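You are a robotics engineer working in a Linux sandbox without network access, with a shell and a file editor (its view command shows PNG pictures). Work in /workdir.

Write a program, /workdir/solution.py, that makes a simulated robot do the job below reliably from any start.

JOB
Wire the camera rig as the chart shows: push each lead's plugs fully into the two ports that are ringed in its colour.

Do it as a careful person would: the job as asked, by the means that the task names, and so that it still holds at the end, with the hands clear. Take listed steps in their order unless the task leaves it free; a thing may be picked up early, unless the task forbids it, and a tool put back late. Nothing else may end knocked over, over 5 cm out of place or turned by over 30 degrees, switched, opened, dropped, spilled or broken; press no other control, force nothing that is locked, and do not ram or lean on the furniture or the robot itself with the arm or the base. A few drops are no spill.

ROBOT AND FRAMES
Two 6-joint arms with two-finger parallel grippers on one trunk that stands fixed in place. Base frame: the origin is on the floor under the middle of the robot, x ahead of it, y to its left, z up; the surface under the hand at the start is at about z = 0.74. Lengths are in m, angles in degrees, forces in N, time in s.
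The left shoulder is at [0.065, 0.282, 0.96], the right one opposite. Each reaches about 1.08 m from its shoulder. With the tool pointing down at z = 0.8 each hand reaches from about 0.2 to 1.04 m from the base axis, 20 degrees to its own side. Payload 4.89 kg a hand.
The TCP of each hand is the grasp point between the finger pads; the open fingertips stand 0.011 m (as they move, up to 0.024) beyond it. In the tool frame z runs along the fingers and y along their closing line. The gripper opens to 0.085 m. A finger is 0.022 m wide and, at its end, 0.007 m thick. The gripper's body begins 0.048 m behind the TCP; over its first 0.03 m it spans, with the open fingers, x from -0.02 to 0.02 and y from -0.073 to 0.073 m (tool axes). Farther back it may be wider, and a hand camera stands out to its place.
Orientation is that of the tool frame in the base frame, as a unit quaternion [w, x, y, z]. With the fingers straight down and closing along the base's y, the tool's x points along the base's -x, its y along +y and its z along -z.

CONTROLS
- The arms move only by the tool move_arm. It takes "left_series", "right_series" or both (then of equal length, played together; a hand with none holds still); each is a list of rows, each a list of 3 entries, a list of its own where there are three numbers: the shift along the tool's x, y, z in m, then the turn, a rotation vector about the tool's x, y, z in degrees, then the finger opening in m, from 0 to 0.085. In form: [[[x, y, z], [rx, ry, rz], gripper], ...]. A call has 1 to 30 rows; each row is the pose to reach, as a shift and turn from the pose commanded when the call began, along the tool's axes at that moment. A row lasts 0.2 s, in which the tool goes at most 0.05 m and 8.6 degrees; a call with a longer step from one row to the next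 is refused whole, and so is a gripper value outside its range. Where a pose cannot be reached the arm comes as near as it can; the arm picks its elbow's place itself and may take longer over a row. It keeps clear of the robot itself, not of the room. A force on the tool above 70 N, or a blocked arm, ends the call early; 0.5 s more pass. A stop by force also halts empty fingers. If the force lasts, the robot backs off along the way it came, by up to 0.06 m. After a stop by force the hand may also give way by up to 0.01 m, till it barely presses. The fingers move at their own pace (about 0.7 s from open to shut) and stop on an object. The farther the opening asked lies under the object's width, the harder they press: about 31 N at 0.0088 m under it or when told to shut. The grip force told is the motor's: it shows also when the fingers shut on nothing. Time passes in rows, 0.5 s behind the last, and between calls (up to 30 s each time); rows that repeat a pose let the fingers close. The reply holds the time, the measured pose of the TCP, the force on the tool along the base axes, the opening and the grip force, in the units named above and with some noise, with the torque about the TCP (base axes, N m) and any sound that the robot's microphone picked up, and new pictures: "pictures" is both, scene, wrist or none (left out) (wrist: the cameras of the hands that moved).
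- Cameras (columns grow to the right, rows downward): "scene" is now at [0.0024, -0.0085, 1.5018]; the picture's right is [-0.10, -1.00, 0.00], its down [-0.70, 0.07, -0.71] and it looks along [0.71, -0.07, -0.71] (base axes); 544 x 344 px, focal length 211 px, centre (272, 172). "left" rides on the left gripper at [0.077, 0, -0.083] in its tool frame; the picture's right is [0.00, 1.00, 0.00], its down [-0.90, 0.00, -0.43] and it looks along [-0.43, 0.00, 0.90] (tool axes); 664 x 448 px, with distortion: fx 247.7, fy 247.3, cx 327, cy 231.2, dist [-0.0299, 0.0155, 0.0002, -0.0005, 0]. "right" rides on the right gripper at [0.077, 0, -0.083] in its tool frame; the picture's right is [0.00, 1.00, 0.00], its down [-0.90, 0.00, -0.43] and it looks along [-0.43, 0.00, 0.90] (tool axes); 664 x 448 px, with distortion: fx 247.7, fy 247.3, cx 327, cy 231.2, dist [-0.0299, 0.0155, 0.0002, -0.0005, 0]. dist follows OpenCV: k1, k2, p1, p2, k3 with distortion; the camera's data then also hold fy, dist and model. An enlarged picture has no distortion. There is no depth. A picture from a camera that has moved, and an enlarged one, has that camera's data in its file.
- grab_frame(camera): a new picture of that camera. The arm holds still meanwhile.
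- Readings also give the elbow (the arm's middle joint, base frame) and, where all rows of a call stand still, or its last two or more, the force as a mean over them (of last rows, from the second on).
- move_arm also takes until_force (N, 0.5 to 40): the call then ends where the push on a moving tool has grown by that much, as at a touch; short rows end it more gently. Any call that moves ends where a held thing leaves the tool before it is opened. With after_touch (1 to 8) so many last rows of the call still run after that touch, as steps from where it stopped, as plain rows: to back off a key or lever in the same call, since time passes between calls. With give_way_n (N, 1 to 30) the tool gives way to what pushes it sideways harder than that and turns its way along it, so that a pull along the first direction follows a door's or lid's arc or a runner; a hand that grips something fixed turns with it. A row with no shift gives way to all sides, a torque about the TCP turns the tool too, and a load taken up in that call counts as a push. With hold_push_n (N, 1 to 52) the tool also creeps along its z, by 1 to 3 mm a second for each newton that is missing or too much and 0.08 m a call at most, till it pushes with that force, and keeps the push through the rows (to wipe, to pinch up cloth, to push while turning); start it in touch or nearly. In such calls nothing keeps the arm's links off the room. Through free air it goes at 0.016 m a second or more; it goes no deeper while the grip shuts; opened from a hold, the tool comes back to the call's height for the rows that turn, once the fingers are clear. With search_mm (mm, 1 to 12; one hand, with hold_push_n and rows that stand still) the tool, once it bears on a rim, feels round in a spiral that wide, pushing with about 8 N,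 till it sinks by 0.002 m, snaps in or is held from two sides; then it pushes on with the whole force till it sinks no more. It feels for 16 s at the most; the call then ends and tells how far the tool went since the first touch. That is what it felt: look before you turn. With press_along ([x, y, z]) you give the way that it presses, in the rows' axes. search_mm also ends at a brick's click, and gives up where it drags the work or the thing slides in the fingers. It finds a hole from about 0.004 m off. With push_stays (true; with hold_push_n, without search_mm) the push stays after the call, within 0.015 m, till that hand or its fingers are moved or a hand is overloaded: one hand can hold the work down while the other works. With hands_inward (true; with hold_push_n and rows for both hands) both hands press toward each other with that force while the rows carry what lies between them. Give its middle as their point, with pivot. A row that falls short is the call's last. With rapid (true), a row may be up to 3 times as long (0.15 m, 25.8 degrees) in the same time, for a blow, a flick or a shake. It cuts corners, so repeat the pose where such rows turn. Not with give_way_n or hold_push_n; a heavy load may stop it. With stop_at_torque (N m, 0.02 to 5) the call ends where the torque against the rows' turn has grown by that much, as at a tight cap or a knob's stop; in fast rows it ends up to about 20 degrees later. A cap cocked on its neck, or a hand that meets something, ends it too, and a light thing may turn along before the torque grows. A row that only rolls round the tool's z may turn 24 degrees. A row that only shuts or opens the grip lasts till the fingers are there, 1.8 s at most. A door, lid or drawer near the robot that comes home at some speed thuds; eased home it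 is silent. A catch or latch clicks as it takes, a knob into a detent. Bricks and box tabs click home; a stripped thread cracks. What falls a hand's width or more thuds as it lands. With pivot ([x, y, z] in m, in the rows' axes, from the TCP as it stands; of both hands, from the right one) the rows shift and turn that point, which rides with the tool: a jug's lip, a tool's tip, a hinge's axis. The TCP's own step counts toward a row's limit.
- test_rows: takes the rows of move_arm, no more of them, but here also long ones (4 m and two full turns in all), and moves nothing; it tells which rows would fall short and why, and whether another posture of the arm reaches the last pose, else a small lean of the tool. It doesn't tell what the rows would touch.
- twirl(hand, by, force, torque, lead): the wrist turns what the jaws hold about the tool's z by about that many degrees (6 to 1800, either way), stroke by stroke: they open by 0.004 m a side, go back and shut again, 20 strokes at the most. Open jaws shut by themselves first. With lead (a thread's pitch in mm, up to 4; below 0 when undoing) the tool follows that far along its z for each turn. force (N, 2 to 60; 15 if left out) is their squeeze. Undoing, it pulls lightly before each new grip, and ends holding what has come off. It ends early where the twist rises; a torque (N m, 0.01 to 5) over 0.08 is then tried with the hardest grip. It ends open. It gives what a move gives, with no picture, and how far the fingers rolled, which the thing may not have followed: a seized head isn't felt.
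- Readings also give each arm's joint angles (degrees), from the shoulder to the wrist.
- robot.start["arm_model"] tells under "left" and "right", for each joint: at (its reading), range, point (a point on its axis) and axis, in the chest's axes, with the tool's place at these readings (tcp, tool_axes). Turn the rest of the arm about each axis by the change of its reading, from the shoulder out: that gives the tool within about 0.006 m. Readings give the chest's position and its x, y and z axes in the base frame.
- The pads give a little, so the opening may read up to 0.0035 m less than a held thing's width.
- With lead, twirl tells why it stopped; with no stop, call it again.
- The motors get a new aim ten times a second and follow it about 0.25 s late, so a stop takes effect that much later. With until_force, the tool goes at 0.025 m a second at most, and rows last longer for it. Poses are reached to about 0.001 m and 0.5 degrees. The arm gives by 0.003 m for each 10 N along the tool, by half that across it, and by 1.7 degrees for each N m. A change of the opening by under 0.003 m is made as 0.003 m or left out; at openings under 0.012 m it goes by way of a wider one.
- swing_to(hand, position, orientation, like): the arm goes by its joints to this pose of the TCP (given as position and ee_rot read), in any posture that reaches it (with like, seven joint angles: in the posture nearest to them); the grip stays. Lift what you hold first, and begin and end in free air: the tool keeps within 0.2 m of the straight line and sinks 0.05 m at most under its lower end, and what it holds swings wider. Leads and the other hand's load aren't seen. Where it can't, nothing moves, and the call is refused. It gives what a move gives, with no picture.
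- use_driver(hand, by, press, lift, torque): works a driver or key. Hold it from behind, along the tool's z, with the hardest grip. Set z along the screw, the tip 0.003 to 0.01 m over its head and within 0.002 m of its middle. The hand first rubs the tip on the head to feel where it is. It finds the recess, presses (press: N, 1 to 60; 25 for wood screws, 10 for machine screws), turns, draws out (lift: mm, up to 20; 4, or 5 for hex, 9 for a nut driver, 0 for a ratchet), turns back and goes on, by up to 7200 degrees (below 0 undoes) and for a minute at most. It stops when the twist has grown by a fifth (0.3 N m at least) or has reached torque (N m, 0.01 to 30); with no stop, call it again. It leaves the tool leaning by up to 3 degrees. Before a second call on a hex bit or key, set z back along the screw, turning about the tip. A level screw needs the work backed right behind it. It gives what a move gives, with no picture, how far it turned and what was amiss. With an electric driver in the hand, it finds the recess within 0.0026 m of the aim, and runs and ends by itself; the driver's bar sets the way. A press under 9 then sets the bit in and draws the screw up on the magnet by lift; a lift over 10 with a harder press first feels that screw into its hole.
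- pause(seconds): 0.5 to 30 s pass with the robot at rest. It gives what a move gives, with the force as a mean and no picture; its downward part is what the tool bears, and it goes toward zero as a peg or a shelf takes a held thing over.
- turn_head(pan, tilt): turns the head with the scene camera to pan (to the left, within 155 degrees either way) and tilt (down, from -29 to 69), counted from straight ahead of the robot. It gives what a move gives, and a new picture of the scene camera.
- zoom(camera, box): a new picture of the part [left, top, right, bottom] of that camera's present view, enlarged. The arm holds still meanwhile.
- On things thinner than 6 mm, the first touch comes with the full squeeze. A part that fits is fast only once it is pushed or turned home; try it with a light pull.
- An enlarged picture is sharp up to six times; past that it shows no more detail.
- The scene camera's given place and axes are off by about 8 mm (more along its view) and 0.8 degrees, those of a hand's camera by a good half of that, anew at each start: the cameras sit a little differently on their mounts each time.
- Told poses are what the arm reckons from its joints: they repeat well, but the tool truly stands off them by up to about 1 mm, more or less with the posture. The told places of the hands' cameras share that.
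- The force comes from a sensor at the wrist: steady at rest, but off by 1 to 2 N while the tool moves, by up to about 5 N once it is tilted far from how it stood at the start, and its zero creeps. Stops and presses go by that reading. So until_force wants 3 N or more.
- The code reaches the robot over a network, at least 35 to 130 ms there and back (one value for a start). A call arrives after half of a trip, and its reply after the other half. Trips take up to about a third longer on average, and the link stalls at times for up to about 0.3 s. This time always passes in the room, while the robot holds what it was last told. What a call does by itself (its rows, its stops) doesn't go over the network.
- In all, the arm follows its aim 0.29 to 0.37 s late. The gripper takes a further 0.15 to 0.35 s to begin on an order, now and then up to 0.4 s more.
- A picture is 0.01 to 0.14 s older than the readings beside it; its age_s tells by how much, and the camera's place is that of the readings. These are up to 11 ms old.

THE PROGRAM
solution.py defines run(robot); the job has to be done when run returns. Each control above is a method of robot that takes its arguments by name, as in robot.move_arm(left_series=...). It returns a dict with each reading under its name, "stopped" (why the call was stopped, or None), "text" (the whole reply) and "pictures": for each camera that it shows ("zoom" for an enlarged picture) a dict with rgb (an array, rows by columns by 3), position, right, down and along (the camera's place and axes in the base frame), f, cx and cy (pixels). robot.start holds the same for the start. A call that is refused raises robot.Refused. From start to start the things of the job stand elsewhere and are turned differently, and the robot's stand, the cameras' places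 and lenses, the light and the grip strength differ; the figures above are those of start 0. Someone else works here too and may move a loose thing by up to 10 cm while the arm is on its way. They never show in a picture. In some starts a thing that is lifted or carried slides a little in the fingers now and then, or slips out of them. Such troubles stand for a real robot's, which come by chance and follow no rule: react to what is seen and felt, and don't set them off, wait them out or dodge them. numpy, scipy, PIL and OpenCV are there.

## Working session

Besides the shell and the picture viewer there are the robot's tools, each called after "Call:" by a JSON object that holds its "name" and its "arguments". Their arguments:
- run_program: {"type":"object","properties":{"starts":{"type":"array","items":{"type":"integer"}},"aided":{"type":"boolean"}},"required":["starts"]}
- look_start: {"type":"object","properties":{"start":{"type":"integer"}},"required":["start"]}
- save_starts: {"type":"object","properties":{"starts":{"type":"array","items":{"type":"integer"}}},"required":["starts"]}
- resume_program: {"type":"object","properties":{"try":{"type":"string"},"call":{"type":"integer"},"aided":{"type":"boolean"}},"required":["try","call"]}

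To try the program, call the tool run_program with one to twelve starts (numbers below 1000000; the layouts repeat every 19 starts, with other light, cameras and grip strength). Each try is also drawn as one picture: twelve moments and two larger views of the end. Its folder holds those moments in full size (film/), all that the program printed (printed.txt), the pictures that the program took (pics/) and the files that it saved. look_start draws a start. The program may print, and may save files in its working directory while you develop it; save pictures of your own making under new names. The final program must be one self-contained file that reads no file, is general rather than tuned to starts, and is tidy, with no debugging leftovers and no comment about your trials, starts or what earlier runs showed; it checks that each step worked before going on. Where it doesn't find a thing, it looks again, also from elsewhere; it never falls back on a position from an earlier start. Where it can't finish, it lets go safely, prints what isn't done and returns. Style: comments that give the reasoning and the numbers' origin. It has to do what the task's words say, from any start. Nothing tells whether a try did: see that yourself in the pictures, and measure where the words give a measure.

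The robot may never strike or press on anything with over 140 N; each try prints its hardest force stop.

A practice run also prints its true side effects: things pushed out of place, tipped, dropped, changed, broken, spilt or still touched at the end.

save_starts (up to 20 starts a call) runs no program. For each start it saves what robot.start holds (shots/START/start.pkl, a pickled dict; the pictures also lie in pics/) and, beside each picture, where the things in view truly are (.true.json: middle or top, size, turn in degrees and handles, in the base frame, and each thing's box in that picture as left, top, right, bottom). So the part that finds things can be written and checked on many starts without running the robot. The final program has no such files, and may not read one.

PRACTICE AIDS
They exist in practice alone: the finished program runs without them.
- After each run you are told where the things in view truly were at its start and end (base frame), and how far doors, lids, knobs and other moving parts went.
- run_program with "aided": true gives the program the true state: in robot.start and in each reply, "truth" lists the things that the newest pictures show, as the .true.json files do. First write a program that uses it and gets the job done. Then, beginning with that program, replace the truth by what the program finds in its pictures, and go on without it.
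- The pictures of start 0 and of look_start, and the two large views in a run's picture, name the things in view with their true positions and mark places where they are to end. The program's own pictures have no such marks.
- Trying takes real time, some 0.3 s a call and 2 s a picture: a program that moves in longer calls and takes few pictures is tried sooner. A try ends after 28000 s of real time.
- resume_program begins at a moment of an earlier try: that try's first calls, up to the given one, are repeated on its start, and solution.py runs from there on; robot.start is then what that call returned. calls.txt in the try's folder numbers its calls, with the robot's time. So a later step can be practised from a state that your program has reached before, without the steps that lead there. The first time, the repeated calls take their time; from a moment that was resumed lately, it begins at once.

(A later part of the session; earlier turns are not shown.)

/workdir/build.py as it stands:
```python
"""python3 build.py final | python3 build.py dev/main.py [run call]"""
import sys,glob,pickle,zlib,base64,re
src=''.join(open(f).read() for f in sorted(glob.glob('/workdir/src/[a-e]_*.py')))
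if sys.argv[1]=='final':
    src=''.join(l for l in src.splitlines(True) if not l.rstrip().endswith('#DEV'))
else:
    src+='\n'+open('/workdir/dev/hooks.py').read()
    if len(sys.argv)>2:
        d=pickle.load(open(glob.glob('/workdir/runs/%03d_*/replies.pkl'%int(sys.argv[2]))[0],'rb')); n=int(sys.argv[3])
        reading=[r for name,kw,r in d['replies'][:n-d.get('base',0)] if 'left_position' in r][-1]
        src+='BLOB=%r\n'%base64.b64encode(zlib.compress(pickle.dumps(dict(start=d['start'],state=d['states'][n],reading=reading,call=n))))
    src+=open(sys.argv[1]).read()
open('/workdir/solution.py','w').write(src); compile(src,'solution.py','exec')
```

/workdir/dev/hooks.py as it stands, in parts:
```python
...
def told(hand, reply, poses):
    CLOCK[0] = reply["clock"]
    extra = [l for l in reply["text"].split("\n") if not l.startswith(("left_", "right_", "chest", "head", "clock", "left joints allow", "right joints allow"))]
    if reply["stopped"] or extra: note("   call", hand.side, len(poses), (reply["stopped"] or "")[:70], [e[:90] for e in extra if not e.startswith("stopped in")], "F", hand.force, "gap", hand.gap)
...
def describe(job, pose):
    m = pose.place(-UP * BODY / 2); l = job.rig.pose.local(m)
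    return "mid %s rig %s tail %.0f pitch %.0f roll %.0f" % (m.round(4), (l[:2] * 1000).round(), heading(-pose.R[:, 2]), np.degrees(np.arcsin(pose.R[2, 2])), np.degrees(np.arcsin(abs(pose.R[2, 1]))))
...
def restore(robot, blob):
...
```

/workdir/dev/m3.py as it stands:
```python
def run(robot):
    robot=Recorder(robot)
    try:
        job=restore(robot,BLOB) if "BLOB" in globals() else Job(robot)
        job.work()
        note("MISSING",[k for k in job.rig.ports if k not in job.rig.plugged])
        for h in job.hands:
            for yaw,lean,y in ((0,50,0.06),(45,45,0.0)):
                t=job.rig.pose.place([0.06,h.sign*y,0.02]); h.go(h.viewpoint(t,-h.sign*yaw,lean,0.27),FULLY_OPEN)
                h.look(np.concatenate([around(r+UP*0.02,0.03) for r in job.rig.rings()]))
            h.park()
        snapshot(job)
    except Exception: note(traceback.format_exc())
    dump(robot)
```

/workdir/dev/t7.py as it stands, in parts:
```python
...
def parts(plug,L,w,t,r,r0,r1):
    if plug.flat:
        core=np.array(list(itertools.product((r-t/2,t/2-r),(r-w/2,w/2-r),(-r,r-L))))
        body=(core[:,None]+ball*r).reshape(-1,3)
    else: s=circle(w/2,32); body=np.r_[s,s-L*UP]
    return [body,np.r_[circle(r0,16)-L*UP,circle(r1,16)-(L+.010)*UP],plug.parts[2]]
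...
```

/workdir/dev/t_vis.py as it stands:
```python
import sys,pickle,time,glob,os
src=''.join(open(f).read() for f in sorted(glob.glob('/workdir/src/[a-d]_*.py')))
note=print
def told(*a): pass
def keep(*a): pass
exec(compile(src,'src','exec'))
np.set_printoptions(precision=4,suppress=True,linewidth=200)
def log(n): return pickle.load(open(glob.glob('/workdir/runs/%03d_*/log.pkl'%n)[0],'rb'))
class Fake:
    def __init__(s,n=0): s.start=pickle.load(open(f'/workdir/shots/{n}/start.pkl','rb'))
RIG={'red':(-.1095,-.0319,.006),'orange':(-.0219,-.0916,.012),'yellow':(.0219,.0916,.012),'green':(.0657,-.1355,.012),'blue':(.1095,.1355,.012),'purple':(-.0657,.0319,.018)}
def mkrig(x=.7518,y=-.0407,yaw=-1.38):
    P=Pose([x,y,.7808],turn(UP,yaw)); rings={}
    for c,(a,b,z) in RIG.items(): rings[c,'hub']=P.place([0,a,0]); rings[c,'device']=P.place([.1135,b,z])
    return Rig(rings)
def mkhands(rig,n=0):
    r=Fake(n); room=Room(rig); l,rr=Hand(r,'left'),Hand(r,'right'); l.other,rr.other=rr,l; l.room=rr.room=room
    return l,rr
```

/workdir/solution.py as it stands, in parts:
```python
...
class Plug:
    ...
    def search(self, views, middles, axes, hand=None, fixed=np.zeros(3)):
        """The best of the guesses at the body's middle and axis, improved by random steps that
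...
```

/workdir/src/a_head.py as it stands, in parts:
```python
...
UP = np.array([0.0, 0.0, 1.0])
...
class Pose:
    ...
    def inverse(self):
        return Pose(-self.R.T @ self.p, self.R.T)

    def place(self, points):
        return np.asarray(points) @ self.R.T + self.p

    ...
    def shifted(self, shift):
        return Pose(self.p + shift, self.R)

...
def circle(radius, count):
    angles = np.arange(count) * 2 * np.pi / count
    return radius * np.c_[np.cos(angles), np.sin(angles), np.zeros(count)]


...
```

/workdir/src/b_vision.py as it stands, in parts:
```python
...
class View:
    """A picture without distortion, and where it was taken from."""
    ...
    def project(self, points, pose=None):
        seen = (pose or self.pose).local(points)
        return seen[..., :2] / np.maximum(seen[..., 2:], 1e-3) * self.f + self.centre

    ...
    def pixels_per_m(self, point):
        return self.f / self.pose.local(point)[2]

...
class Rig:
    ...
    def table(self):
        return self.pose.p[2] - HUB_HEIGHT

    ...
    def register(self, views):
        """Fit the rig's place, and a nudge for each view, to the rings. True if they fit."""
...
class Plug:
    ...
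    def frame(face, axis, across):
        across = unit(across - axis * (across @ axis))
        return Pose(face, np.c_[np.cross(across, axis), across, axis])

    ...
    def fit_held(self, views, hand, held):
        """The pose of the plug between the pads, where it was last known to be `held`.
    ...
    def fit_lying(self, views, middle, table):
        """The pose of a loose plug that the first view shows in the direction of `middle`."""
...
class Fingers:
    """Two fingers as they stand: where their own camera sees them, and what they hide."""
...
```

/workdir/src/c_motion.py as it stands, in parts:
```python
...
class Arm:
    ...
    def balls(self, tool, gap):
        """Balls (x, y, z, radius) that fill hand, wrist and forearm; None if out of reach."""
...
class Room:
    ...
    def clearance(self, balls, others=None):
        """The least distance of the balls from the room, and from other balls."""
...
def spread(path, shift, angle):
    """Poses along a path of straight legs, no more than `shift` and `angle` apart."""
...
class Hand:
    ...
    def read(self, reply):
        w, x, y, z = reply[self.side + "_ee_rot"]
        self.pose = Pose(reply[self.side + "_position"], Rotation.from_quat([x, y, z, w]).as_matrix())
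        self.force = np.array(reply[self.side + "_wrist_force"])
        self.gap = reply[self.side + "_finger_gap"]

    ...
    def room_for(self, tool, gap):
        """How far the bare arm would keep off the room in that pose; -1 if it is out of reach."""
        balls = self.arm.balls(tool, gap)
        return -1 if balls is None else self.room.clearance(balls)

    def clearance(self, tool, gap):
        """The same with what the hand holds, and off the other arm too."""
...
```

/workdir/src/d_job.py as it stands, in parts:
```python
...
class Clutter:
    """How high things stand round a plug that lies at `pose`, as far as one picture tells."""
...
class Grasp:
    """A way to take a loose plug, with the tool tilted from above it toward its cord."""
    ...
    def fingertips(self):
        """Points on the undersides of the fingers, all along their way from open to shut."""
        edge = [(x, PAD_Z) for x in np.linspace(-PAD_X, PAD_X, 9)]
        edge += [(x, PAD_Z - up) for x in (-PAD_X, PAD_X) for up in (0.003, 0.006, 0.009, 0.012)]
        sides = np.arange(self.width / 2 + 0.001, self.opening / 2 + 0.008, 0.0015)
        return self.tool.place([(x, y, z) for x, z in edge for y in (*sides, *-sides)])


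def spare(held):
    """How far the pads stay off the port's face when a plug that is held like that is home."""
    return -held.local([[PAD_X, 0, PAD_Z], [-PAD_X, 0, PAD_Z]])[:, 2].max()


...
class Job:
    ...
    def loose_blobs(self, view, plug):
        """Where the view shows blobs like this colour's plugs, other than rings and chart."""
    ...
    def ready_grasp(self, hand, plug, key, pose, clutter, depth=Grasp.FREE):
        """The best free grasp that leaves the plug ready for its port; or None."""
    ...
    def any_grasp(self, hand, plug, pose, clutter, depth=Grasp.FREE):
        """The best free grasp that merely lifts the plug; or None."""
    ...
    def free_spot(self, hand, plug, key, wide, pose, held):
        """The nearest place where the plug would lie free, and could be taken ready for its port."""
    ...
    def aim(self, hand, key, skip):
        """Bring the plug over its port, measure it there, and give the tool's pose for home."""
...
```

```bash
cd /workdir && sed -i 's/\[a-d\]_/[a-e]_/' dev/t_vis.py && cat > dev/off.py <<'EOF'
"""offline helpers: job=load(run,call); view(job,run,num,side)"""
import sys,pickle,time,glob,os,json,zlib,base64
__name__="replay"
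src=''.join(open(f).read() for f in sorted(glob.glob('/workdir/src/[a-e]_*.py')))+open('/workdir/dev/hooks.py').read()
exec(compile(src,'src','exec'))
np.set_printoptions(precision=4,suppress=True,linewidth=200)
from PIL import Image
class Fake:
    start=None; Refused=Exception
def rundir(n): return glob.glob('/workdir/runs/%03d_*'%n)[0]
def load(run,n=None):
    d=pickle.load(open(rundir(run)+'/replies.pkl','rb')); n=max(k for k in d['states'] if n is None or k<=n)
    reading=[r for name,kw,r in d['replies'][:n-d.get('base',0)] if 'left_position' in r][-1]
    return restore(Fake(),base64.b64encode(zlib.compress(pickle.dumps(dict(start=d['start'],state=d['states'][n],reading=reading,call=n)))))
def pic(f):
    d=json.load(open(f+'.json')); d['rgb']=np.array(Image.open(f+'.png').convert('RGB')); return d
def view(job,run,num,side):
    return View(pic(rundir(run)+'/pics/%03d_zoom'%num),side,job.hands[side=='right'].mount_error)
def zooms(run):
    """call number -> (picture number, camera)"""
    d=pickle.load(open(rundir(run)+'/replies.pkl','rb')); fs=sorted(int(os.path.basename(f).split('_')[0]) for f in glob.glob(rundir(run)+'/pics/*_zoom.png'))
    cs=[(i+1+d.get('base',0),kw['camera']) for i,(name,kw,r) in enumerate(d['replies']) if name=='zoom']
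    return {c:(f,cam) for (c,cam),f in zip(cs,fs[-len(cs):])}
def at(job,run,call):
    f,cam=zooms(run)[call]; return view(job,run,f,cam)
def showclutter(cl,table,pts=None,k=4):
    im=cv2.applyColorMap(np.clip((cl.tops-table)/0.02*255,0,255).astype(np.uint8),cv2.COLORMAP_VIRIDIS); im=cv2.resize(im,None,fx=k,fy=k,interpolation=0)
    if pts is not None:
        for p in pts:
            if p[2]<table+0.012: cv2.circle(im,tuple((((p[:2]-cl.corner)/0.001+.5)*k)[::-1].astype(int)),1,(0,0,255),-1)
    return im
EOF
cat > dev/t8.py <<'EOF'
exec(open('/workdir/dev/off.py').read())
job=load(10,104); h=job.hands[0]; plug=job.plugs['purple']; key=('purple','hub'); T=job.rig.table()
wide,v,near=[view(job,10,n,'left') for n in (322,323,325)]
b=job.loose_blobs(wide,plug)[0]; pose,_=plug.fit_lying([v,near],b,T); print(describe(job,pose))
t=time.time(); cl=Clutter(v,plug,pose,T,0.05); print(time.time()-t)
print(job.ready_grasp(h,plug,key,pose,cl),time.time()-t); g0=job.ready_grasp(h,plug,key,pose,cl,1); g=job.any_grasp(h,plug,pose,cl,1); print(time.time()-t)
spot=job.free_spot(h,plug,key,wide,pose,g.held); print(time.time()-t)
W=Clutter(wide,plug,pose,T,0.3)
out=[showclutter(cl,T,g0.fingertips(),6),showclutter(cl,T,g.fingertips(),6),showclutter(W,T,spot.place(plug.parts[0])-UP*.02,1)]
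cv2.imwrite('dev/m1.png',np.hstack([o[:600,:600] for o in out]))
EOF
python3 dev/t8.py
```

```text
mid [0.7326 0.1726 0.7509] rig [-25. 213.] tail -31 pitch -7 roll 0
0.024104833602905273
None 0.03778576850891113
   0.0 #104 ready grasp tilt 40 back 22.0 spare 5.9 depth 0.81
   0.0 #104 any grasp (40, 4, np.float64(0.0)) least depth 0.00
0.07854151725769043
   0.0 #104 spot mid [0.7379 0.1997 0.7507] rig [-20. 240.] tail -41 pitch -0 roll 0
0.25826501846313477
```

View /workdir/dev/m1.png

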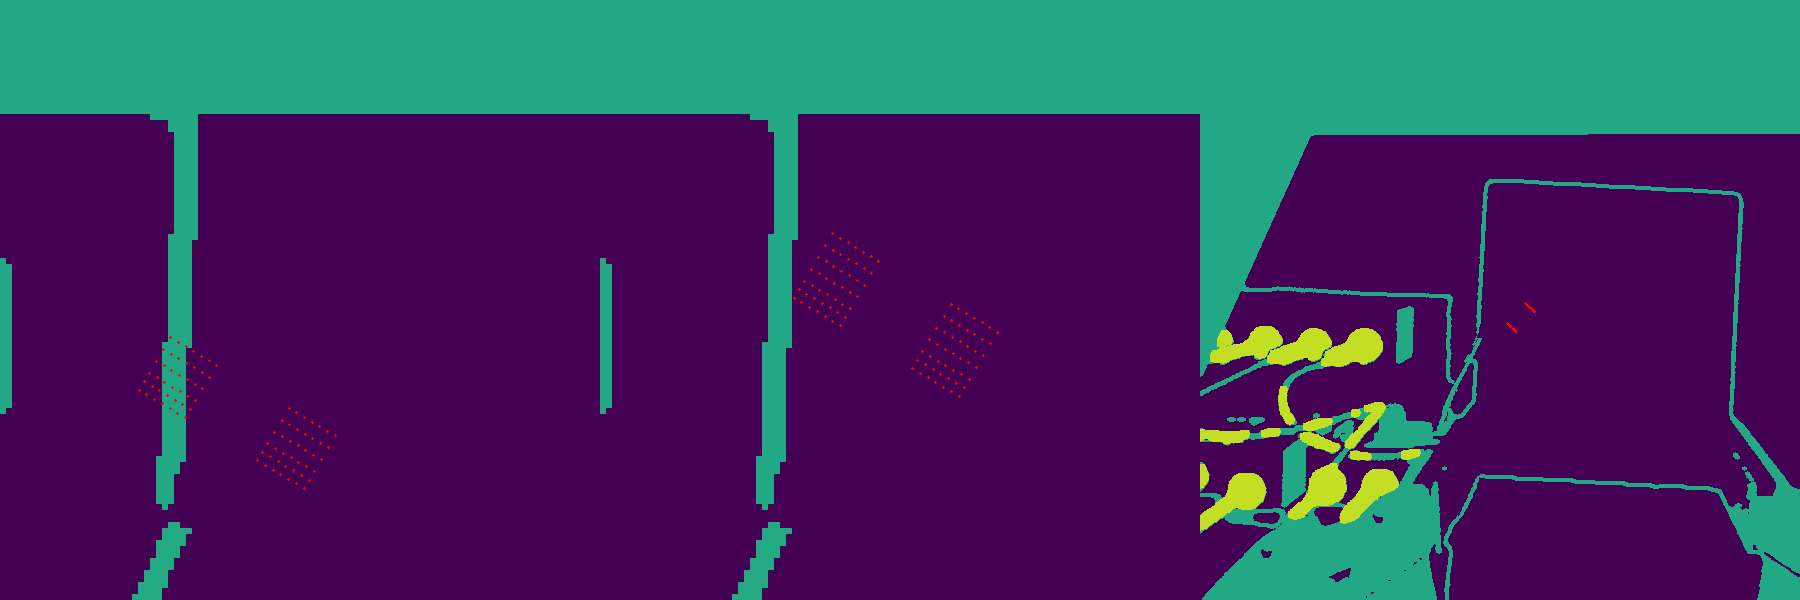

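```bash
cd /workdir && python3 build.py dev/m3.py
```

```text
(no output)
```

Call:
{"name": "run_program", "arguments": {"starts": [0,2,5,11]}}

```text
start 0: the program ran to its end; ended at 477 s after 329 calls; force stops 0; side effects: none; picture: runs/011_start0/film.png
truly, at the start (base frame, m): blue lead middle [0.781, 0.366, 0.746]; blue plug middle [0.665, 0.392, 0.75], turned -93.0 degrees; blue plug middle [0.663, 0.352, 0.75], turned -93.0 degrees; yellow lead middle [0.777, 0.284, 0.746]; yellow plug middle [0.658, 0.311, 0.75], turned -93.0 degrees; yellow plug middle [0.656, 0.271, 0.75], turned -93.0 degrees; purple lead middle [0.772, 0.202, 0.746]; purple plug middle [0.656, 0.229, 0.75], turned -93.0 degrees; purple plug middle [0.654, 0.189, 0.75], turned -93.0 degrees; red lead middle [0.755, -0.292, 0.746]; red plug middle [0.637, -0.277, 0.75], turned -88.0 degrees; red plug middle [0.639, -0.317, 0.75], turned -88.0 degrees; orange lead middle [0.759, -0.374, 0.746]; orange plug middle [0.638, -0.359, 0.75], turned -88.0 degrees; orange plug middle [0.64, -0.399, 0.75], turned -88.0 degrees; green lead middle [0.762, -0.456, 0.746]
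truly, at the end (base frame, m): blue lead middle [0.822, 0.068, 0.857]; blue plug middle [0.754, 0.069, 0.795], turned 88.0 degrees; blue plug middle [0.869, 0.092, 0.807], turned -90.0 degrees; yellow lead middle [0.829, 0.041, 0.86]; yellow plug middle [0.752, -0.019, 0.792], turned -159.0 degrees; yellow plug middle [0.868, 0.048, 0.804], turned -89.0 degrees; purple lead middle [0.829, 0.003, 0.851]; purple plug middle [0.75, -0.106, 0.794], turned -157.0 degrees; purple plug middle [0.867, -0.011, 0.812], turned -92.0 degrees; red lead middle [0.852, -0.162, 0.858]; red plug middle [0.865, -0.076, 0.8], turned -94.0 degrees; red plug middle [0.75, -0.151, 0.794], turned -23.0 degrees; orange lead middle [0.808, -0.155, 0.822]; orange plug middle [0.863, -0.136, 0.804], turned -92.0 degrees; orange plug middle [0.751, -0.063, 0.792], turned -14.0 degrees; green lead middle [0.802, -0.081, 0.866]

start 2: the program ran to its end; ended at 445 s after 325 calls; force stops 0; side effects: none; picture: runs/011_start2/film.png
truly, at the start (base frame, m): blue lead middle [0.81, 0.463, 0.746]; blue plug middle [0.692, 0.475, 0.75], turned -86.0 degrees; blue plug middle [0.694, 0.435, 0.75], turned -86.0 degrees; yellow lead middle [0.816, 0.381, 0.746]; yellow plug middle [0.695, 0.393, 0.75], turned -86.0 degrees; yellow plug middle [0.698, 0.353, 0.75], turned -86.0 degrees; purple lead middle [0.822, 0.3, 0.746]; purple plug middle [0.703, 0.311, 0.75], turned -86.0 degrees; purple plug middle [0.706, 0.271, 0.75], turned -86.0 degrees; red lead middle [0.823, -0.2, 0.746]; red plug middle [0.705, -0.18, 0.75], turned -90.0 degrees; red plug middle [0.705, -0.22, 0.75], turned -90.0 degrees; orange lead middle [0.823, -0.282, 0.746]; orange plug middle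 [0.703, -0.262, 0.75], turned -90.0 degrees; orange plug middle [0.703, -0.302, 0.75], turned -90.0 degrees; green lead middle [0.822, -0.364, 0.746]
truly, at the end (base frame, m): blue lead middle [0.82, 0.181, 0.872]; blue plug middle [0.747, 0.156, 0.795], turned 89.0 degrees; blue plug middle [0.861, 0.179, 0.807], turned -91.0 degrees; yellow lead middle [0.793, 0.14, 0.868]; yellow plug middle [0.744, 0.069, 0.792], turned -152.0 degrees; yellow plug middle [0.86, 0.135, 0.804], turned -88.0 degrees; purple lead middle [0.813, 0.092, 0.859]; purple plug middle [0.742, -0.019, 0.794], turned -159.0 degrees; purple plug middle [0.858, 0.075, 0.812], turned -91.0 degrees; red lead middle [0.842, -0.073, 0.861]; red plug middle [0.857, 0.011, 0.8], turned -93.0 degrees; red plug middle [0.741, -0.063, 0.794], turned -19.0 degrees; orange lead middle [0.798, -0.071, 0.826]; orange plug middle [0.855, -0.049, 0.804], turned -91.0 degrees; orange plug middle [0.743, 0.024, 0.792], turned -33.0 degrees; green lead middle [0.822, -0.364, 0.746]
yellow plug for the device: the plug does not lie as it was seen
green plug for the device: there is no clear way for the hand
green plug for the device: there is no clear way for the hand
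green plug for the device: there is no clear way for the hand
green plug for the device: there is no clear way for the hand
green plug for the hub: there is no clear way for the hand
green plug for the hub: there is no clear way for the hand
green plug for the hub: there is no clear way for the hand
green plug for the hub: there is no clear way for the hand

start 5: the program ran to its end; ended at 502 s after 360 calls; force stops 0; side effects: none; picture: runs/011_start5/film.png
truly, at the start (base frame, m): blue lead middle [0.759, 0.471, 0.746]; blue plug middle [0.64, 0.483, 0.75], turned -86.0 degrees; blue plug middle [0.643, 0.443, 0.75], turned -86.0 degrees; yellow lead middle [0.765, 0.39, 0.746]; yellow plug middle [0.644, 0.401, 0.75], turned -86.0 degrees; yellow plug middle [0.647, 0.361, 0.75], turned -86.0 degrees; purple lead middle [0.772, 0.308, 0.746]; purple plug middle [0.653, 0.319, 0.75], turned -86.0 degrees; purple plug middle [0.656, 0.279, 0.75], turned -86.0 degrees; red lead middle [0.782, -0.194, 0.746]; red plug middle [0.665, -0.17, 0.75], turned -92.0 degrees; red plug middle [0.663, -0.21, 0.75], turned -92.0 degrees; orange lead middle [0.778, -0.276, 0.746]; orange plug middle [0.659, -0.252, 0.75], turned -92.0 degrees; orange plug middle [0.658, -0.292, 0.75], turned -92.0 degrees; green lead middle [0.775, -0.359, 0.746]
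truly, at the end (base frame, m): blue lead middle [0.77, 0.19, 0.879]; blue plug middle [0.703, 0.165, 0.795], turned 91.0 degrees; blue plug middle [0.817, 0.191, 0.807], turned -89.0 degrees; yellow lead middle [0.751, 0.148, 0.879]; yellow plug middle [0.703, 0.077, 0.792], turned -160.0 degrees; yellow plug middle [0.817, 0.147, 0.804], turned -81.0 degrees; purple lead middle [0.763, 0.101, 0.866]; purple plug middle [0.703, -0.011, 0.794], turned -161.0 degrees; purple plug middle [0.817, 0.087, 0.812], turned -88.0 degrees; red lead middle [0.807, -0.063, 0.851]; red plug middle [0.817, 0.023, 0.8], turned -86.0 degrees; red plug middle [0.703, -0.055, 0.794], turned -19.0 degrees; orange lead middle [0.749, -0.033, 0.845]; orange plug middle [0.817, -0.037, 0.804], turned -93.0 degrees; orange plug middle [0.703, 0.033, 0.792], turned -26.0 degrees; green lead middle [0.762, 0.022, 0.881]
green plug for the device: there is no clear way for the hand
green plug for the device: there is no clear way for the hand
purple plug for the hub: the plug does not lie as it was seen

start 11: the program ran to its end; ended at 597 s after 390 calls; force stops 0; side effects: none; picture: runs/011_start11/film.png
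truly, at the start (base frame, m): blue lead middle [0.749, 0.365, 0.746]; blue plug middle [0.632, 0.383, 0.75], turned -89.0 degrees; blue plug middle [0.632, 0.343, 0.75], turned -89.0 degrees; yellow lead middle [0.751, 0.284, 0.746]; yellow plug middle [0.631, 0.301, 0.75], turned -89.0 degrees; yellow plug middle [0.632, 0.261, 0.75], turned -89.0 degrees; purple lead middle [0.753, 0.202, 0.746]; purple plug middle [0.635, 0.219, 0.75], turned -89.0 degrees; purple plug middle [0.636, 0.179, 0.75], turned -89.0 degrees; red lead middle [0.778, -0.299, 0.746]; red plug middle [0.66, -0.28, 0.75], turned -90.0 degrees; red plug middle [0.661, -0.32, 0.75], turned -90.0 degrees; orange lead middle [0.778, -0.381, 0.746]; orange plug middle [0.658, -0.362, 0.75], turned -90.0 degrees; orange plug middle [0.659, -0.402, 0.75], turned -90.0 degrees; green lead middle [0.778, -0.464, 0.746]
truly, at the end (base frame, m): blue lead middle [0.74, 0.087, 0.877]; blue plug middle [0.68, 0.052, 0.795], turned 97.0 degrees; blue plug middle [0.791, 0.089, 0.807], turned -83.0 degrees; yellow lead middle [0.721, 0.052, 0.864]; yellow plug middle [0.69, -0.036, 0.792], turned -146.0 degrees; yellow plug middle [0.796, 0.046, 0.804], turned -82.0 degrees; purple lead middle [0.742, -0.004, 0.852]; purple plug middle [0.7, -0.123, 0.794], turned -156.0 degrees; purple plug middle [0.802, -0.013, 0.812], turned -81.0 degrees; red lead middle [0.807, -0.163, 0.842]; red plug middle [0.809, -0.077, 0.8], turned -86.0 degrees; red plug middle [0.705, -0.167, 0.794], turned -15.0 degrees; orange lead middle [0.777, -0.157, 0.813]; orange plug middle [0.816, -0.136, 0.804], turned -86.0 degrees; orange plug middle [0.695, -0.08, 0.792], turned -19.0 degrees; green lead middle [0.756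, -0.078, 0.825]
green plug for the hub: as the plug is held, the hand cannot bring it to the port
green plug for the hub: the hand was stopped on its way
green plug for the hub: as the plug is held, the hand cannot bring it to the port
```

```bash
cd /workdir && cat > dev/sum.py <<'EOF'
import sys,glob,re
# compact log: drop pushes and registers, keep the unusual
for d in sys.argv[1:]:
  for f in sorted(glob.glob('/workdir/runs/%s*/log.txt'%d)):
    print('==',f.split('/')[-2]); block=[]
    for l in open(f):
        l=l.rstrip(); block.append(l)
        if re.search('DONE|SETBACK|MISSING',l):
            odd='SETBACK' in l or sum(' sight ' in b for b in block)>1 or any(re.search('spot|rake',b) for b in block)
            if odd:
                for i,b in enumerate(block):
                    if 'register' in b or 'heard: snap' in b or 'ready grasp' in b and 'lying2' in ''.join(block[i+1:i+2]): continue
                    if 'push left' in b and ('push left' in block[i+1] or 'snap' in b+block[i+1]): continue
                    print(b[:170])
            elif 'MISSING' in l: print(l)
            block=[]
    for b in block: print(b[:170])
EOF
python3 dev/sum.py 011 | cut -c1-170; ls -la --time-style=full-iso runs/011*/log.txt runs/011*/solution.py
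```

```text
== 011_start0
 230.2 #165 lying blue left mid [0.8409 0.2717 0.7549] rig [ 81. 315.] tail -44 pitch -0 roll 87 share 0.99
 230.2 #165 any grasp (0, 14, np.float64(0.0)) least depth 0.00
 232.8 #167 lying2 blue mid [0.8423 0.2717 0.753 ] rig [ 82. 314.] tail -44 pitch -1 roll 88 share 0.92
 232.8 #167 any grasp (0, 14, np.float64(0.0)) least depth 0.00
 232.8 #167 spot mid [0.8195 0.2776 0.7508] rig [ 59. 320.] tail -72 pitch -0 roll 0
 236.4 #169 descent short 0.1 miss [-0.3  0.   0.1] [-0.2  0.5  0.2]
 243.4 #173    call left 6 stopped in row 5 (left hand): the force on the tool changed by as much [] F [-0.4  0.   1. ] gap 0.0119
 243.4 #173 put down short 6.2
 248.9 #178 lying blue left mid [0.8199 0.275  0.7557] rig [ 60. 317.] tail -49 pitch 0 roll 87 share 1.00
 251.9 #180 lying2 blue mid [0.8217 0.2749 0.753 ] rig [ 62. 317.] tail -49 pitch -0 roll 88 share 0.98
 251.9 #180 ready grasp tilt 35 back 19.0 spare 3.0 depth 0.00
 255.3 #182 descent short 0.3 miss [0.1 0.7 0.3] [-1.3  0.6 -0.7]
 264.9 #188 sight ('blue', 'hub') share 0.81 moved in hand [0.3 0.7 0.2] [-0.4 -0.  -0. ] y -0.3 spare 2.8
 277.2 #197 DONE ('blue', 'hub')
 462.5 #319 MISSING []
== 011_start11
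 235.3 #164 lying blue left mid [0.7699 0.2747 0.7517] rig [114. 322.] tail -48 pitch -2 roll 86 share 1.00
 235.3 #164 any grasp (0, 14, np.float64(0.0)) least depth 0.00
 238.2 #166 lying2 blue mid [0.7709 0.2748 0.7505] rig [115. 322.] tail -47 pitch -1 roll 87 share 0.91
 238.2 #166 any grasp (0, 14, np.float64(0.0)) least depth 0.00
 238.2 #166 spot mid [0.6924 0.3042 0.7494] rig [ 40. 360.] tail -46 pitch -0 roll 0
 242.0 #168 descent short 0.0 miss [ 0.  -0.5  0. ] [-0.4  0.5  0.1]
 249.5 #172    call left 6 stopped in row 6 (left hand): the force on the tool changed by as much [] F [-0.7  0.4  1.4] gap 0.012
 249.5 #172 put down short 5.1
 254.7 #177 lying blue left mid [0.6913 0.3028 0.7529] rig [ 39. 359.] tail -43 pitch 0 roll 87 share 1.00
 257.8 #179 lying2 blue mid [0.6913 0.3045 0.7506] rig [ 39. 360.] tail -44 pitch -1 roll 88 share 0.79
 257.8 #179 ready grasp tilt 40 back 20.0 spare 4.1 depth 0.00
 261.4 #181 descent short -0.1 miss [-0.3  0.  -0.1] [-0.3  0.4  0.4]
 271.3 #187 sight ('blue', 'hub') share 0.95 moved in hand [-0.2  0.7 -1.2] [-1. -0. -0.] y 0.2 spare 2.5
 284.5 #196 DONE ('blue', 'hub')
 287.7 #199 lying green right mid [ 0.7727 -0.3951  0.7528] rig [  43. -343.] tail 50 pitch -0 roll 87 share 0.99
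 290.9 #201 lying2 green mid [ 0.773  -0.3955  0.7518] rig [  43. -344.] tail 50 pitch -1 roll 88 share 0.91
 290.9 #201 ready grasp tilt 35 back 20.0 spare 4.0 depth 0.00
 294.5 #203 descent short -0.5 miss [-0.5  0.1 -0.5] [-0.1 -1.  -0.1]
 308.6 #210 sight ('green', 'hub') share 0.89 moved in hand [ 0.7  0.7 -0.8] [-1.4  0.   0. ] y -0.7 spare 2.9
 308.6 #210 SETBACK ('green', 'hub') as the plug is held, the hand cannot bring it to the port
 318.7 #213    call right 6 stopped in row 6 (right hand): the force on the tool changed by as muc [] F [-0.6 -1.1  0.9] gap 0.012
 318.7 #213 put down short 4.6
 324.1 #218 lying green right mid [ 0.7719 -0.1807  0.7726] rig [  66. -131.] tail 59 pitch 59 roll 17 share 0.26
 324.1 #219 lying green right mid [ 0.792  -0.3612  0.7545] rig [  66. -312.] tail 79 pitch 1 roll 85 share 1.00
 324.1 #219 ready grasp tilt 50 back 19.0 spare 3.9 depth 0.00
 327.6 #220    call right 13  ['right hand out of reach, approached as far as the arm can: row 10 (row 10: the arm would m'] F [-0.9 -1.6  0. ] gap 0.0401
 327.6 #220 SETBACK ('green', 'hub') the hand was stopped on its way
 483.8 #319 lying green right mid [ 0.8089 -0.3271  0.7594] rig [  86. -280.] tail 79 pitch -14 roll 75 share 1.00
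 483.8 #319 any grasp (0, 14, np.float64(0.0)) least depth 0.00
 487.4 #321 lying2 green mid [ 0.8119 -0.3265  0.7551] rig [  89. -280.] tail 80 pitch -16 roll 73 share 0.86
 487.4 #321 ready grasp tilt 60 back 18.0 spare 3.8 depth 0.00
 492.2 #323 descent short -0.2 miss [-0.1  0.2 -0.2] [-1.2 -1.9  0.1]
 508.4 #331 sight ('green', 'hub') share 0.86 moved in hand [ 0.8  0.7 -1.5] [-9.8  0.  -0. ] y -0.8 spare 0.4
 508.4 #331 SETBACK ('green', 'hub') as the plug is held, the hand cannot bring it to the port
 519.2 #334 put down short -0.4
 525.4 #339 lying green right mid [ 0.8198 -0.1006  0.7797] rig [123. -56.] tail -117 pitch -31 roll 19 share 0.08
 532.4 #346 lying green right mid [ 0.7796 -0.2633  0.7573] rig [  65. -214.] tail 12 pitch -30 roll 5 share 0.93
 534.6 #348 lying2 green mid [ 0.7798 -0.264   0.7556] rig [  65. -214.] tail 11 pitch -28 roll 1 share 0.91
 534.6 #348 ready grasp tilt 45 back 20.0 spare 4.4 depth 0.00
 538.2 #350 descent short -0.3 miss [ 0.2 -0.2 -0.3] [-0.3  0.  -0.6]
 551.7 #357 sight ('green', 'hub') share 0.79 moved in hand [ 2.   0.1 -0.6] [0.  5.5 0. ] y 0.1 spare 3.1
 557.8 #361   push left 9.1 off [-0.15 -0.05] F [-0.6 -0.8 11. ] turn 0.69
 563.7 #367 sight ('green', 'hub') share 0.39 moved in hand [-1.3 -0.3 -0.2] [-0.  -5.2 -0. ] y -0.1 spare 3.8
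  0.7  0.   0.1 -0.4]
 566.1 #370 sight ('green', 'hub') share 1.31 moved in hand [-1.3  0.  -0.2] [ 0.  -3.9 -0. ] y 0.2 spare 3.6
 579.0 #379 DONE ('green', 'hub')
 579.0 #379 MISSING []
== 011_start2
  70.4 #54 lying yellow left mid [0.6997 0.3531 0.751 ] rig [-54. 305.] tail 4 pitch -1 roll 0 share 1.00
  72.8 #56 lying2 yellow mid [0.6994 0.3526 0.7521] rig [-54. 304.] tail 4 pitch -3 roll 0 share 0.11
  72.8 #56 SETBACK ('yellow', 'device') the plug does not lie as it was seen
 201.6 #153 lying green right mid [ 0.705  -0.3439  0.7511] rig [ -28. -391.] tail -0 pitch 0 roll 4 share 0.99
 204.0 #155 lying2 green mid [ 0.7039 -0.3444  0.7493] rig [ -29. -392.] tail 0 pitch -1 roll 1 share 0.74
 204.0 #155 ready grasp tilt 50 back 19.0 spare 4.0 depth 0.00
 207.6 #156 SETBACK ('green', 'device') there is no clear way for the hand
 209.7 #159 lying green right mid [ 0.7047 -0.3435  0.7513] rig [ -28. -391.] tail -1 pitch 1 roll 4 share 0.97
 212.4 #161 lying2 green mid [ 0.7037 -0.3443  0.7486] rig [ -29. -392.] tail -0 pitch -1 roll 1 share 0.74
 212.4 #161 ready grasp tilt 50 back 19.0 spare 4.1 depth 0.00
 212.4 #161 SETBACK ('green', 'device') there is no clear way for the hand
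 215.0 #164 lying green right mid [ 0.7047 -0.3436  0.7516] rig [ -28. -391.] tail -0 pitch 0 roll 4 share 0.97
 217.7 #166 lying2 green mid [ 0.7046 -0.3442  0.75  ] rig [ -28. -391.] tail 0 pitch -0 roll 2 share 0.91
 217.7 #166 ready grasp tilt 50 back 19.0 spare 4.0 depth 0.00
 217.7 #166 SETBACK ('green', 'device') there is no clear way for the hand
 220.3 #169 lying green right mid [ 0.7051 -0.3435  0.7514] rig [ -28. -391.] tail -0 pitch 0 roll 4 share 0.99
 223.0 #171 lying2 green mid [ 0.7036 -0.3445  0.7482] rig [ -29. -392.] tail -0 pitch -1 roll 0 share 0.72
 223.0 #171 ready grasp tilt 50 back 19.0 spare 4.1 depth 0.00
 223.0 #171 SETBACK ('green', 'device') there is no clear way for the hand
 257.6 #196 lying green right mid [ 0.7051 -0.3437  0.7515] rig [ -28. -391.] tail -0 pitch 0 roll 4 share 0.99
 260.2 #198 lying2 green mid [ 0.704  -0.3444  0.7492] rig [ -29. -392.] tail 0 pitch -1 roll 2 share 0.77
 260.2 #198 ready grasp tilt 50 back 19.0 spare 4.0 depth 0.00
 264.1 #199 SETBACK ('green', 'hub') there is no clear way for the hand
 266.4 #202 lying green right mid [ 0.705  -0.3434  0.7516] rig [ -28. -391.] tail -0 pitch 0 roll 4 share 0.99
 269.1 #204 lying2 green mid [ 0.7039 -0.3444  0.7483] rig [ -29. -392.] tail -0 pitch -1 roll 1 share 0.74
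 269.1 #204 ready grasp tilt 50 back 19.0 spare 4.1 depth 0.00
 269.1 #204 SETBACK ('green', 'hub') there is no clear way for the hand
 346.8 #257 lying purple left mid [0.7515 0.2782 0.7502] rig [  1. 232.] tail -35 pitch -9 roll 0 share 0.97
 349.4 #259 lying2 purple mid [0.7498 0.279  0.7482] rig [ -1. 232.] tail -34 pitch -9 roll 0 share 0.73
 349.4 #259 ready grasp tilt 50 back 19.0 spare 4.1 depth 0.00
 352.7 #261 descent short 0.3 miss [ 0.1 -0.5  0.3] [-1.1 -0.2  2.2]
 368.1 #269 sight ('purple', 'hub') share 0.44 moved in hand [ 3.  -0.  -1.3] [ 0.   5.1 -0. ] y -0.0 spare 2.4
 -0.1 -0.6  0.5 -0.8]
 370.1 #272 sight ('purple', 'hub') share 1.16 moved in hand [ 4.1 -0.2 -1.5] [-0.   6.5 -0. ] y -0.2 spare 2.2
 382.3 #281 DONE ('purple', 'hub')
 418.3 #307 lying green right mid [ 0.7047 -0.3436  0.7514] rig [ -27. -391.] tail -0 pitch 0 roll 4 share 0.99
 420.8 #309 lying2 green mid [ 0.7041 -0.3442  0.7494] rig [ -27. -392.] tail 0 pitch -1 roll 1 share 0.79
 420.8 #309 ready grasp tilt 50 back 19.0 spare 4.0 depth 0.00
 424.4 #310 SETBACK ('green', 'hub') there is no clear way for the hand
 426.5 #313 lying green right mid [ 0.7049 -0.3434  0.7517] rig [ -27. -391.] tail -0 pitch -0 roll 4 share 0.99
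 429.0 #315 lying2 green mid [ 0.7038 -0.344   0.7497] rig [ -28. -392.] tail 0 pitch -1 roll 2 share 0.75
 429.0 #315 ready grasp tilt 50 back 19.0 spare 4.0 depth 0.00
 429.0 #315 SETBACK ('green', 'hub') there is no clear way for the hand
 429.0 #315 MISSING [('green', 'hub'), ('green', 'device')]
== 011_start5
 193.4 #143 lying green right mid [ 0.6569 -0.3317  0.76  ] rig [ -47. -387.] tail -0 pitch -6 roll 57 share 0.81
 196.1 #145 lying2 green mid [ 0.6578 -0.3341  0.7496] rig [ -46. -389.] tail -2 pitch 2 roll 63 share 0.55
 196.1 #145 ready grasp tilt 60 back 18.0 spare 3.8 depth 0.00
 199.8 #146 SETBACK ('green', 'device') there is no clear way for the hand
 202.2 #149 lying green right mid [ 0.6577 -0.3332  0.7509] rig [ -46. -388.] tail -1 pitch -7 roll 0 share 0.96
 204.7 #151 lying2 green mid [ 0.6573 -0.3333  0.7501] rig [ -46. -388.] tail -2 pitch -0 roll 1 share 0.56
 204.7 #151 ready grasp tilt 50 back 19.0 spare 4.0 depth 0.00
 204.7 #151 SETBACK ('green', 'device') there is no clear way for the hand
 239.9 #176 lying blue left mid [0.8006 0.3707 0.7545] rig [ 97. 315.] tail -49 pitch -1 roll 86 share 0.99
 239.9 #176 any grasp (0, 14, np.float64(0.0)) least depth 0.00
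 242.7 #178 lying2 blue mid [0.8027 0.3706 0.7519] rig [ 99. 315.] tail -49 pitch -1 roll 88 share 0.93
 242.7 #178 any grasp (0, 14, np.float64(0.0)) least depth 0.00
 242.7 #178 spot mid [0.7622 0.3752 0.7504] rig [ 59. 320.] tail -71 pitch -0 roll 0
 246.2 #180 descent short 0.0 miss [ 0.2 -0.2  0. ] [ 0.5 -0.4  1.8]
 252.7 #184    call left 6 stopped in row 6 (left hand): the force on the tool changed by as much [] F [ 0.7 -1.   2.8] gap 0.0121
 252.7 #184 put down short 5.8
 258.1 #189 lying blue left mid [0.7636 0.3735 0.755 ] rig [ 60. 318.] tail -45 pitch 0 roll 87 share 0.99
 260.8 #191 lying2 blue mid [0.7649 0.3735 0.7529] rig [ 61. 318.] tail -46 pitch -1 roll 88 share 0.99
 260.8 #191 ready grasp tilt 30 back 20.0 spare 4.1 depth 0.00
 264.2 #193 descent short -0.3 miss [-0.2 -0.2 -0.3] [ 0.4 -0.8  2.1]
 273.7 #199 sight ('blue', 'hub') share 0.90 moved in hand [ 0.4  0.4 -0.5] [-1.4  0.  -0. ] y -0.4 spare 3.5
 285.8 #208 DONE ('blue', 'hub')
 288.9 #211 lying green right mid [ 0.7402 -0.3016  0.7497] rig [  37. -357.] tail 44 pitch -2 roll 7 share 1.00
 291.8 #213 lying2 green mid [ 0.7402 -0.3015  0.7498] rig [  37. -357.] tail 43 pitch -1 roll 1 share 0.93
 291.8 #213 ready grasp tilt 40 back 19.0 spare 3.0 depth 0.00
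 295.1 #215 descent short 0.3 miss [-0.4 -0.   0.3] [-0.4 -1.5 -1.2]
 307.4 #222 sight ('green', 'hub') share 0.80 moved in hand [2.6 0.5 0.1] [ 0.   3.4 -0. ] y 0.5 spare 2.3
 313.1 #226   push left 8.9 off [0.51 0.03] F [ 1.8 -0.7 13. ] turn 0.99
 318.6 #232 sight ('green', 'hub') share 0.65 moved in hand [-0.5 -0.4 -0.2] [ 0.  -0.5  0. ] y 0.1 spare 2.2
  0.2  0.2  0.5  0.2]
 320.8 #235 sight ('green', 'hub') share 1.54 moved in hand [-0.5 -0.1 -0.3] [-0.  -0.6 -0. ] y 0.5 spare 2.1
 333.0 #244 DONE ('green', 'hub')
 411.8 #297 lying purple left mid [0.7022 0.2915 0.7512] rig [ -1. 236.] tail -32 pitch -6 roll 0 share 1.00
 414.4 #299 lying2 purple mid [0.7016 0.2911 0.7473] rig [ -1. 236.] tail -31 pitch -6 roll 0 share 0.42
 414.4 #299 SETBACK ('purple', 'hub') the plug does not lie as it was seen
 455.0 #327 lying red right mid [ 0.7117 -0.1801  0.7499] rig [   9. -235.] tail 33 pitch -8 roll 0 share 1.00
 457.6 #329 lying2 red mid [ 0.7116 -0.1804  0.7507] rig [   8. -235.] tail 34 pitch -7 roll 0 share 0.98
 457.6 #329 ready grasp tilt 50 back 19.0 spare 4.1 depth 0.00
 460.8 #331 descent short 0.6 miss [-0.3  0.3  0.6] [ 0.  -1.9 -1.1]
 473.3 #338 sight ('red', 'hub') share 0.71 moved in hand [ 1.6  0.4 -0.2] [0.  4.5 0. ] y 0.4 spare 2.9
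 -0.4  0.1  0.   0. ]
 475.1 #341 sight ('red', 'hub') share 1.24 moved in hand [ 1.7  0.4 -0.1] [ 0.   4.5 -0. ] y 0.4 spare 3.0
 487.1 #350 DONE ('red', 'hub')
 487.1 #350 MISSING []
-rw-r--r-- 1 agent agent 15660 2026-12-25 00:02:41.526862639 +0000 runs/011_start0/log.txt
-rw-r--r-- 1 agent agent 80097 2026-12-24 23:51:38.531242438 +0000 runs/011_start0/solution.py
-rw-r--r-- 1 agent agent 18294 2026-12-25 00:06:09.713436396 +0000 runs/011_start11/log.txt
-rw-r--r-- 1 agent agent 80097 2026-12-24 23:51:37.370863758 +0000 runs/011_start11/solution.py
-rw-r--r-- 1 agent agent 16553 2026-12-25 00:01:34.254199996 +0000 runs/011_start2/log.txt
-rw-r--r-- 1 agent agent 80097 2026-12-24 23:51:39.303137810 +0000 runs/011_start2/solution.py
-rw-r--r-- 1 agent agent 17639 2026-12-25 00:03:33.822625914 +0000 runs/011_start5/log.txt
-rw-r--r-- 1 agent agent 80097 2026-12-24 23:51:39.107615040 +0000 runs/011_start5/solution.py
```

```bash
cd /workdir && sed -i 's#^def rundir(n).*#def rundir(n): return glob.glob("/workdir/runs/%03d_*"%n)[0] if isinstance(n,int) else "/workdir/runs/%03d_start%d"%n#' dev/off.py && grep -h " side " runs/011*/log.txt; grep -h " rig \[" runs/011*/log.txt | grep -v lying | grep -v spot | grep -v regis; cat > dev/t8.py <<'EOF'
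exec(open('/workdir/dev/off.py').read())
d=pickle.load(open(rundir((11,11))+'/replies.pkl','rb'))
print([l for l in d['replies'][219][2]['text'].split('\n') if 'reach' in l or 'joint' in l])
R=(11,2); job=load(R,156); h=job.hands[1]; plug=job.plugs['green']; key=('green','device'); T=job.rig.table()
print(job.room.sides)
v,near=at(job,R,153),at(job,R,155)
pose,_=plug.fit_lying([v,near],np.array([0.705,-0.3439,0.7511]),T); g=Grasp(plug,pose,50,0.019)
for gap in (0.023,0.043):
    b=h.arm.balls(g.tool.shifted(UP*0.016),gap); print(gap,h.room_for(g.tool.shifted(UP*0.016),gap),h.clearance(g.tool.shifted(UP*0.016),gap), None if b is None else [round(job.room.clearance(x[None]),3) for x in b])
print(h.aim.p,g.tool.p,h.clearance(h.aim,0.043))
for p in spread([h.aim,g.tool.shifted(UP*0.016)],0.015,5): print(h.clearance(p,0.043))
EOF
python3 dev/t8.py
```

```text
  30.8 #21 side left [[0.766, 0.558, 0.781], [0.068, 0.998, 0.0]]
  33.2 #23 side right [[0.738, -0.624, 0.781], [-0.008, -1.0, 0.0]]
  30.4 #21 side left [[0.624, 0.562, 0.78], [0.039, 0.999, 0.0]]
  32.9 #23 side right [[0.755, -0.625, 0.78], [-0.004, -1.0, 0.0]]
  35.0 #26 side left [[0.763, 0.662, 0.78], [0.061, 0.998, 0.0]]
  37.4 #28 side right [[0.727, -0.521, 0.78], [-0.03, -1.0, 0.0]]
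  29.9 #21 side left [[0.702, 0.666, 0.781], [0.06, 0.998, 0.0]]
  32.3 #23 side right [[0.703, -0.521, 0.781], [0.001, -1.0, 0.0]]
  27.2 #19 rig [ 0.7519 -0.0408  0.7813] -1.36
  27.2 #19 rig [ 0.6921 -0.058   0.7799] 6.3
  31.7 #24 rig [0.7443 0.0465 0.7803] -1.71
  26.6 #19 rig [0.7026 0.0551 0.7809] 0.06
['left_joint angles: [45.0, 28.3, 0.0, 104.7, 158.9, 128.2, 52.0]', 'right_joint angles: [9.1, 57.2, 0.0, 54.0, 86.6, 126.5, -45.0]', 'right hand out of reach, approached as far as the arm can: row 10 (row 10: the arm would meet the other arm; short by 0.009 m and 5.0 degrees)', "right joints allow a turn about the tool's z of: [220.0, -130.0]"]
{'left': (array([0.7627, 0.6617, 0.7803]), array([0.0605, 0.9982, 0.    ])), 'right': (array([ 0.7274, -0.5212,  0.7803]), array([-0.0298, -0.9996,  0.    ]))}
0.023 0.008891306117456636 0.008891306117456636 [np.float64(0.034), np.float64(0.023), np.float64(0.032), np.float64(0.043), np.float64(0.054), np.float64(0.066), np.float64(0.034), np.float64(0.023), np.float64(0.032), np.float64(0.043), np.float64(0.054), np.float64(0.066), np.float64(0.064), np.float64(0.084), np.float64(0.092), np.float64(0.151), np.float64(0.144), np.float64(0.057), np.float64(0.123), np.float64(0.076), np.float64(0.009), np.float64(0.012), np.float64(0.015), np.float64(0.018)]
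0.043 0.008891306117456636 0.008891306117456636 [np.float64(0.035), np.float64(0.025), np.float64(0.033), np.float64(0.045), np.float64(0.054), np.float64(0.066), np.float64(0.035), np.float64(0.025), np.float64(0.033), np.float64(0.045), np.float64(0.054), np.float64(0.066), np.float64(0.064), np.float64(0.084), np.float64(0.092), np.float64(0.151), np.float64(0.144), np.float64(0.057), np.float64(0.123), np.float64(0.076), np.float64(0.009), np.float64(0.012), np.float64(0.015), np.float64(0.018)]
[ 0.7359 -0.3439  0.8125] [ 0.7192 -0.3444  0.7684] 0.009019804322423455
0.009019804322423455
0.008977380752813867
0.008934543201693707
0.008891306117456525
```

```bash
cd /workdir && cat >> dev/off.py <<'EOF'
def draw(plug,views,pose,out,size=400,reach=.032):
    k=len(views)-len(plug.last[0])
    for v,(pts,seen,n),g in zip(views,[([],[],[])]*k+plug.last[0],[[]]*k+plug.last[1]):
        im=(v.rgb*255).astype(np.uint8).copy(); im=cv2.resize(im,None,fx=3,fy=3)
        for part in plug.parts:
            cv2.polylines(im,[cv2.convexHull((v.project(pose.place(part))*3+1).round().astype(np.int32))],True,(255,255,255),1)
        for s,ok in zip(seen,g): cv2.circle(im,tuple((s*3+1).round().astype(int)),2,(0,0,0) if ok else (255,0,0),-1)
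        c=v.project(pose.place(-UP*.010))*3; r=int(v.pixels_per_m(pose.p)*reach*3)
        out.append(cv2.resize(cv2.getRectSubPix(im,(2*r,2*r),tuple(c.astype(float))),(size,size),interpolation=cv2.INTER_AREA))
def sheet(out,cols,f='/workdir/dev/m1.png'):
    while len(out)%cols: out.append(out[0]*0)
    cv2.imwrite(f,np.vstack([np.hstack(out[i:i+cols]) for i in range(0,len(out),cols)])[...,::-1])
def reading(run,call):
    d=pickle.load(open(rundir(run)+'/replies.pkl','rb'))
    return [r for name,kw,r in d['replies'][:call-d.get('base',0)] if 'left_position' in r][-1]
def resight(job,R,call,side,colour,out,flat=True,tilt=45,sides=None):
    h=job.hands[side=='right']; plug=job.plugs[colour]; h.read(reading(R,call))
    views=[at(job,R,call)]+[at(job,R,c) for c in (sides or [call-1])]; job.rig.register(views)
    tool=views[0].told@h.mount.inverse()
    held=Grasp(plug,plug.frame(np.zeros(3),np.array([-1.,0,0]),np.array([0,1.,0]) if flat else UP),tilt,0.02).held
    pose,share=plug.fit_held(views,Fingers(side,tool,h.gap),held); hd=tool.inverse()@pose
    print(call,'share %.2f'%share,'tip in tool',(hd.place(UP*plug.tip)*1000).round(2),'angle %.1f'%np.degrees(np.arctan2(hd.R[2,2],hd.R[0,2])),'spare %.1f'%(spare(hd)*1000))
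    draw(plug,views,pose,out); return pose,views
EOF
cat > dev/t8.py <<'EOF'
exec(open('/workdir/dev/off.py').read())
note=lambda *a:None
out=[]
for R,calls in (((11,11),(357,367)),((11,5),(222,232))):
    job=load(R,calls[0])
    for c in calls: resight(job,R,c,'right','green',out)
sheet(out,4)
EOF
python3 dev/t8.py; sed -n '/#357 sight/,/#379 DONE/p' runs/011_start11/log.txt | grep push; sed -n '/#222 sight/,/#244 DONE/p' runs/011_start5/log.txt | grep push
```

```text
357 share 0.79 tip in tool [14.56  0.15 38.14] angle 39.5 spare 3.1
367 share 0.39 tip in tool [13.  -0.1 39.7] angle 44.8 spare 3.8
222 share 0.80 tip in tool [15.42  0.5  36.46] angle 36.7 spare 2.3
232 share 0.65 tip in tool [14.92  0.15 36.81] angle 37.2 spare 2.2
 555.0 #359   push left 10.6 off [0.27 0.28] F [0. 0. 0.] turn 0.21 
 556.4 #360   push left 9.1 off [-0.02  0.03] F [0.2 2.4 4.1] turn 0.50 
 557.8 #361   push left 9.1 off [-0.15 -0.05] F [-0.6 -0.8 11. ] turn 0.69 
 569.4 #372   push left 10.8 off [-0.18 -0.56] F [0. 0. 0.] turn 0.41 
 570.8 #373   push left 7.8 off [-1.11  0.28] F [-2.9 -1.8  3.5] turn 0.23 
 572.1 #374   push left 6.9 off [-0.99 -0.03] F [-5.4 -2.3 10.2] turn 0.36 
 573.5 #375   push left 5.0 off [-1.39 -0.08] F [-2.6  0.1 12.7] turn 0.42 
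 574.9 #376   push left 0.4 off [-1.05 -0.57] F [-4.5  0.2 11.8] turn 0.30 snap
 310.5 #224   push left 9.9 off [-0.3 -0.4] F [0. 0. 0.] turn 0.22 
 311.8 #225   push left 8.8 off [0.84 0.09] F [-0.8 -1.3  6. ] turn 0.58 
 313.1 #226   push left 8.9 off [0.51 0.03] F [ 1.8 -0.7 13. ] turn 0.99 
 324.0 #237   push left 10.6 off [ 0.15 -0.24] F [0. 0. 0.] turn 0.33 
 325.3 #238   push left 7.6 off [-1.53  0.23] F [-3.2 -1.2  3.6] turn 0.58 
 326.6 #239   push left 6.8 off [-1.6   0.29] F [-6.5 -0.2  9.1] turn 0.33 
 327.8 #240   push left 5.0 off [-1.58  0.15] F [-4.3  0.3 12.5] turn 0.52 
 329.1 #241   push left -0.0 off [-1.38  0.2 ] F [-5.3  0.3 12.5] turn 0.60 snap
```

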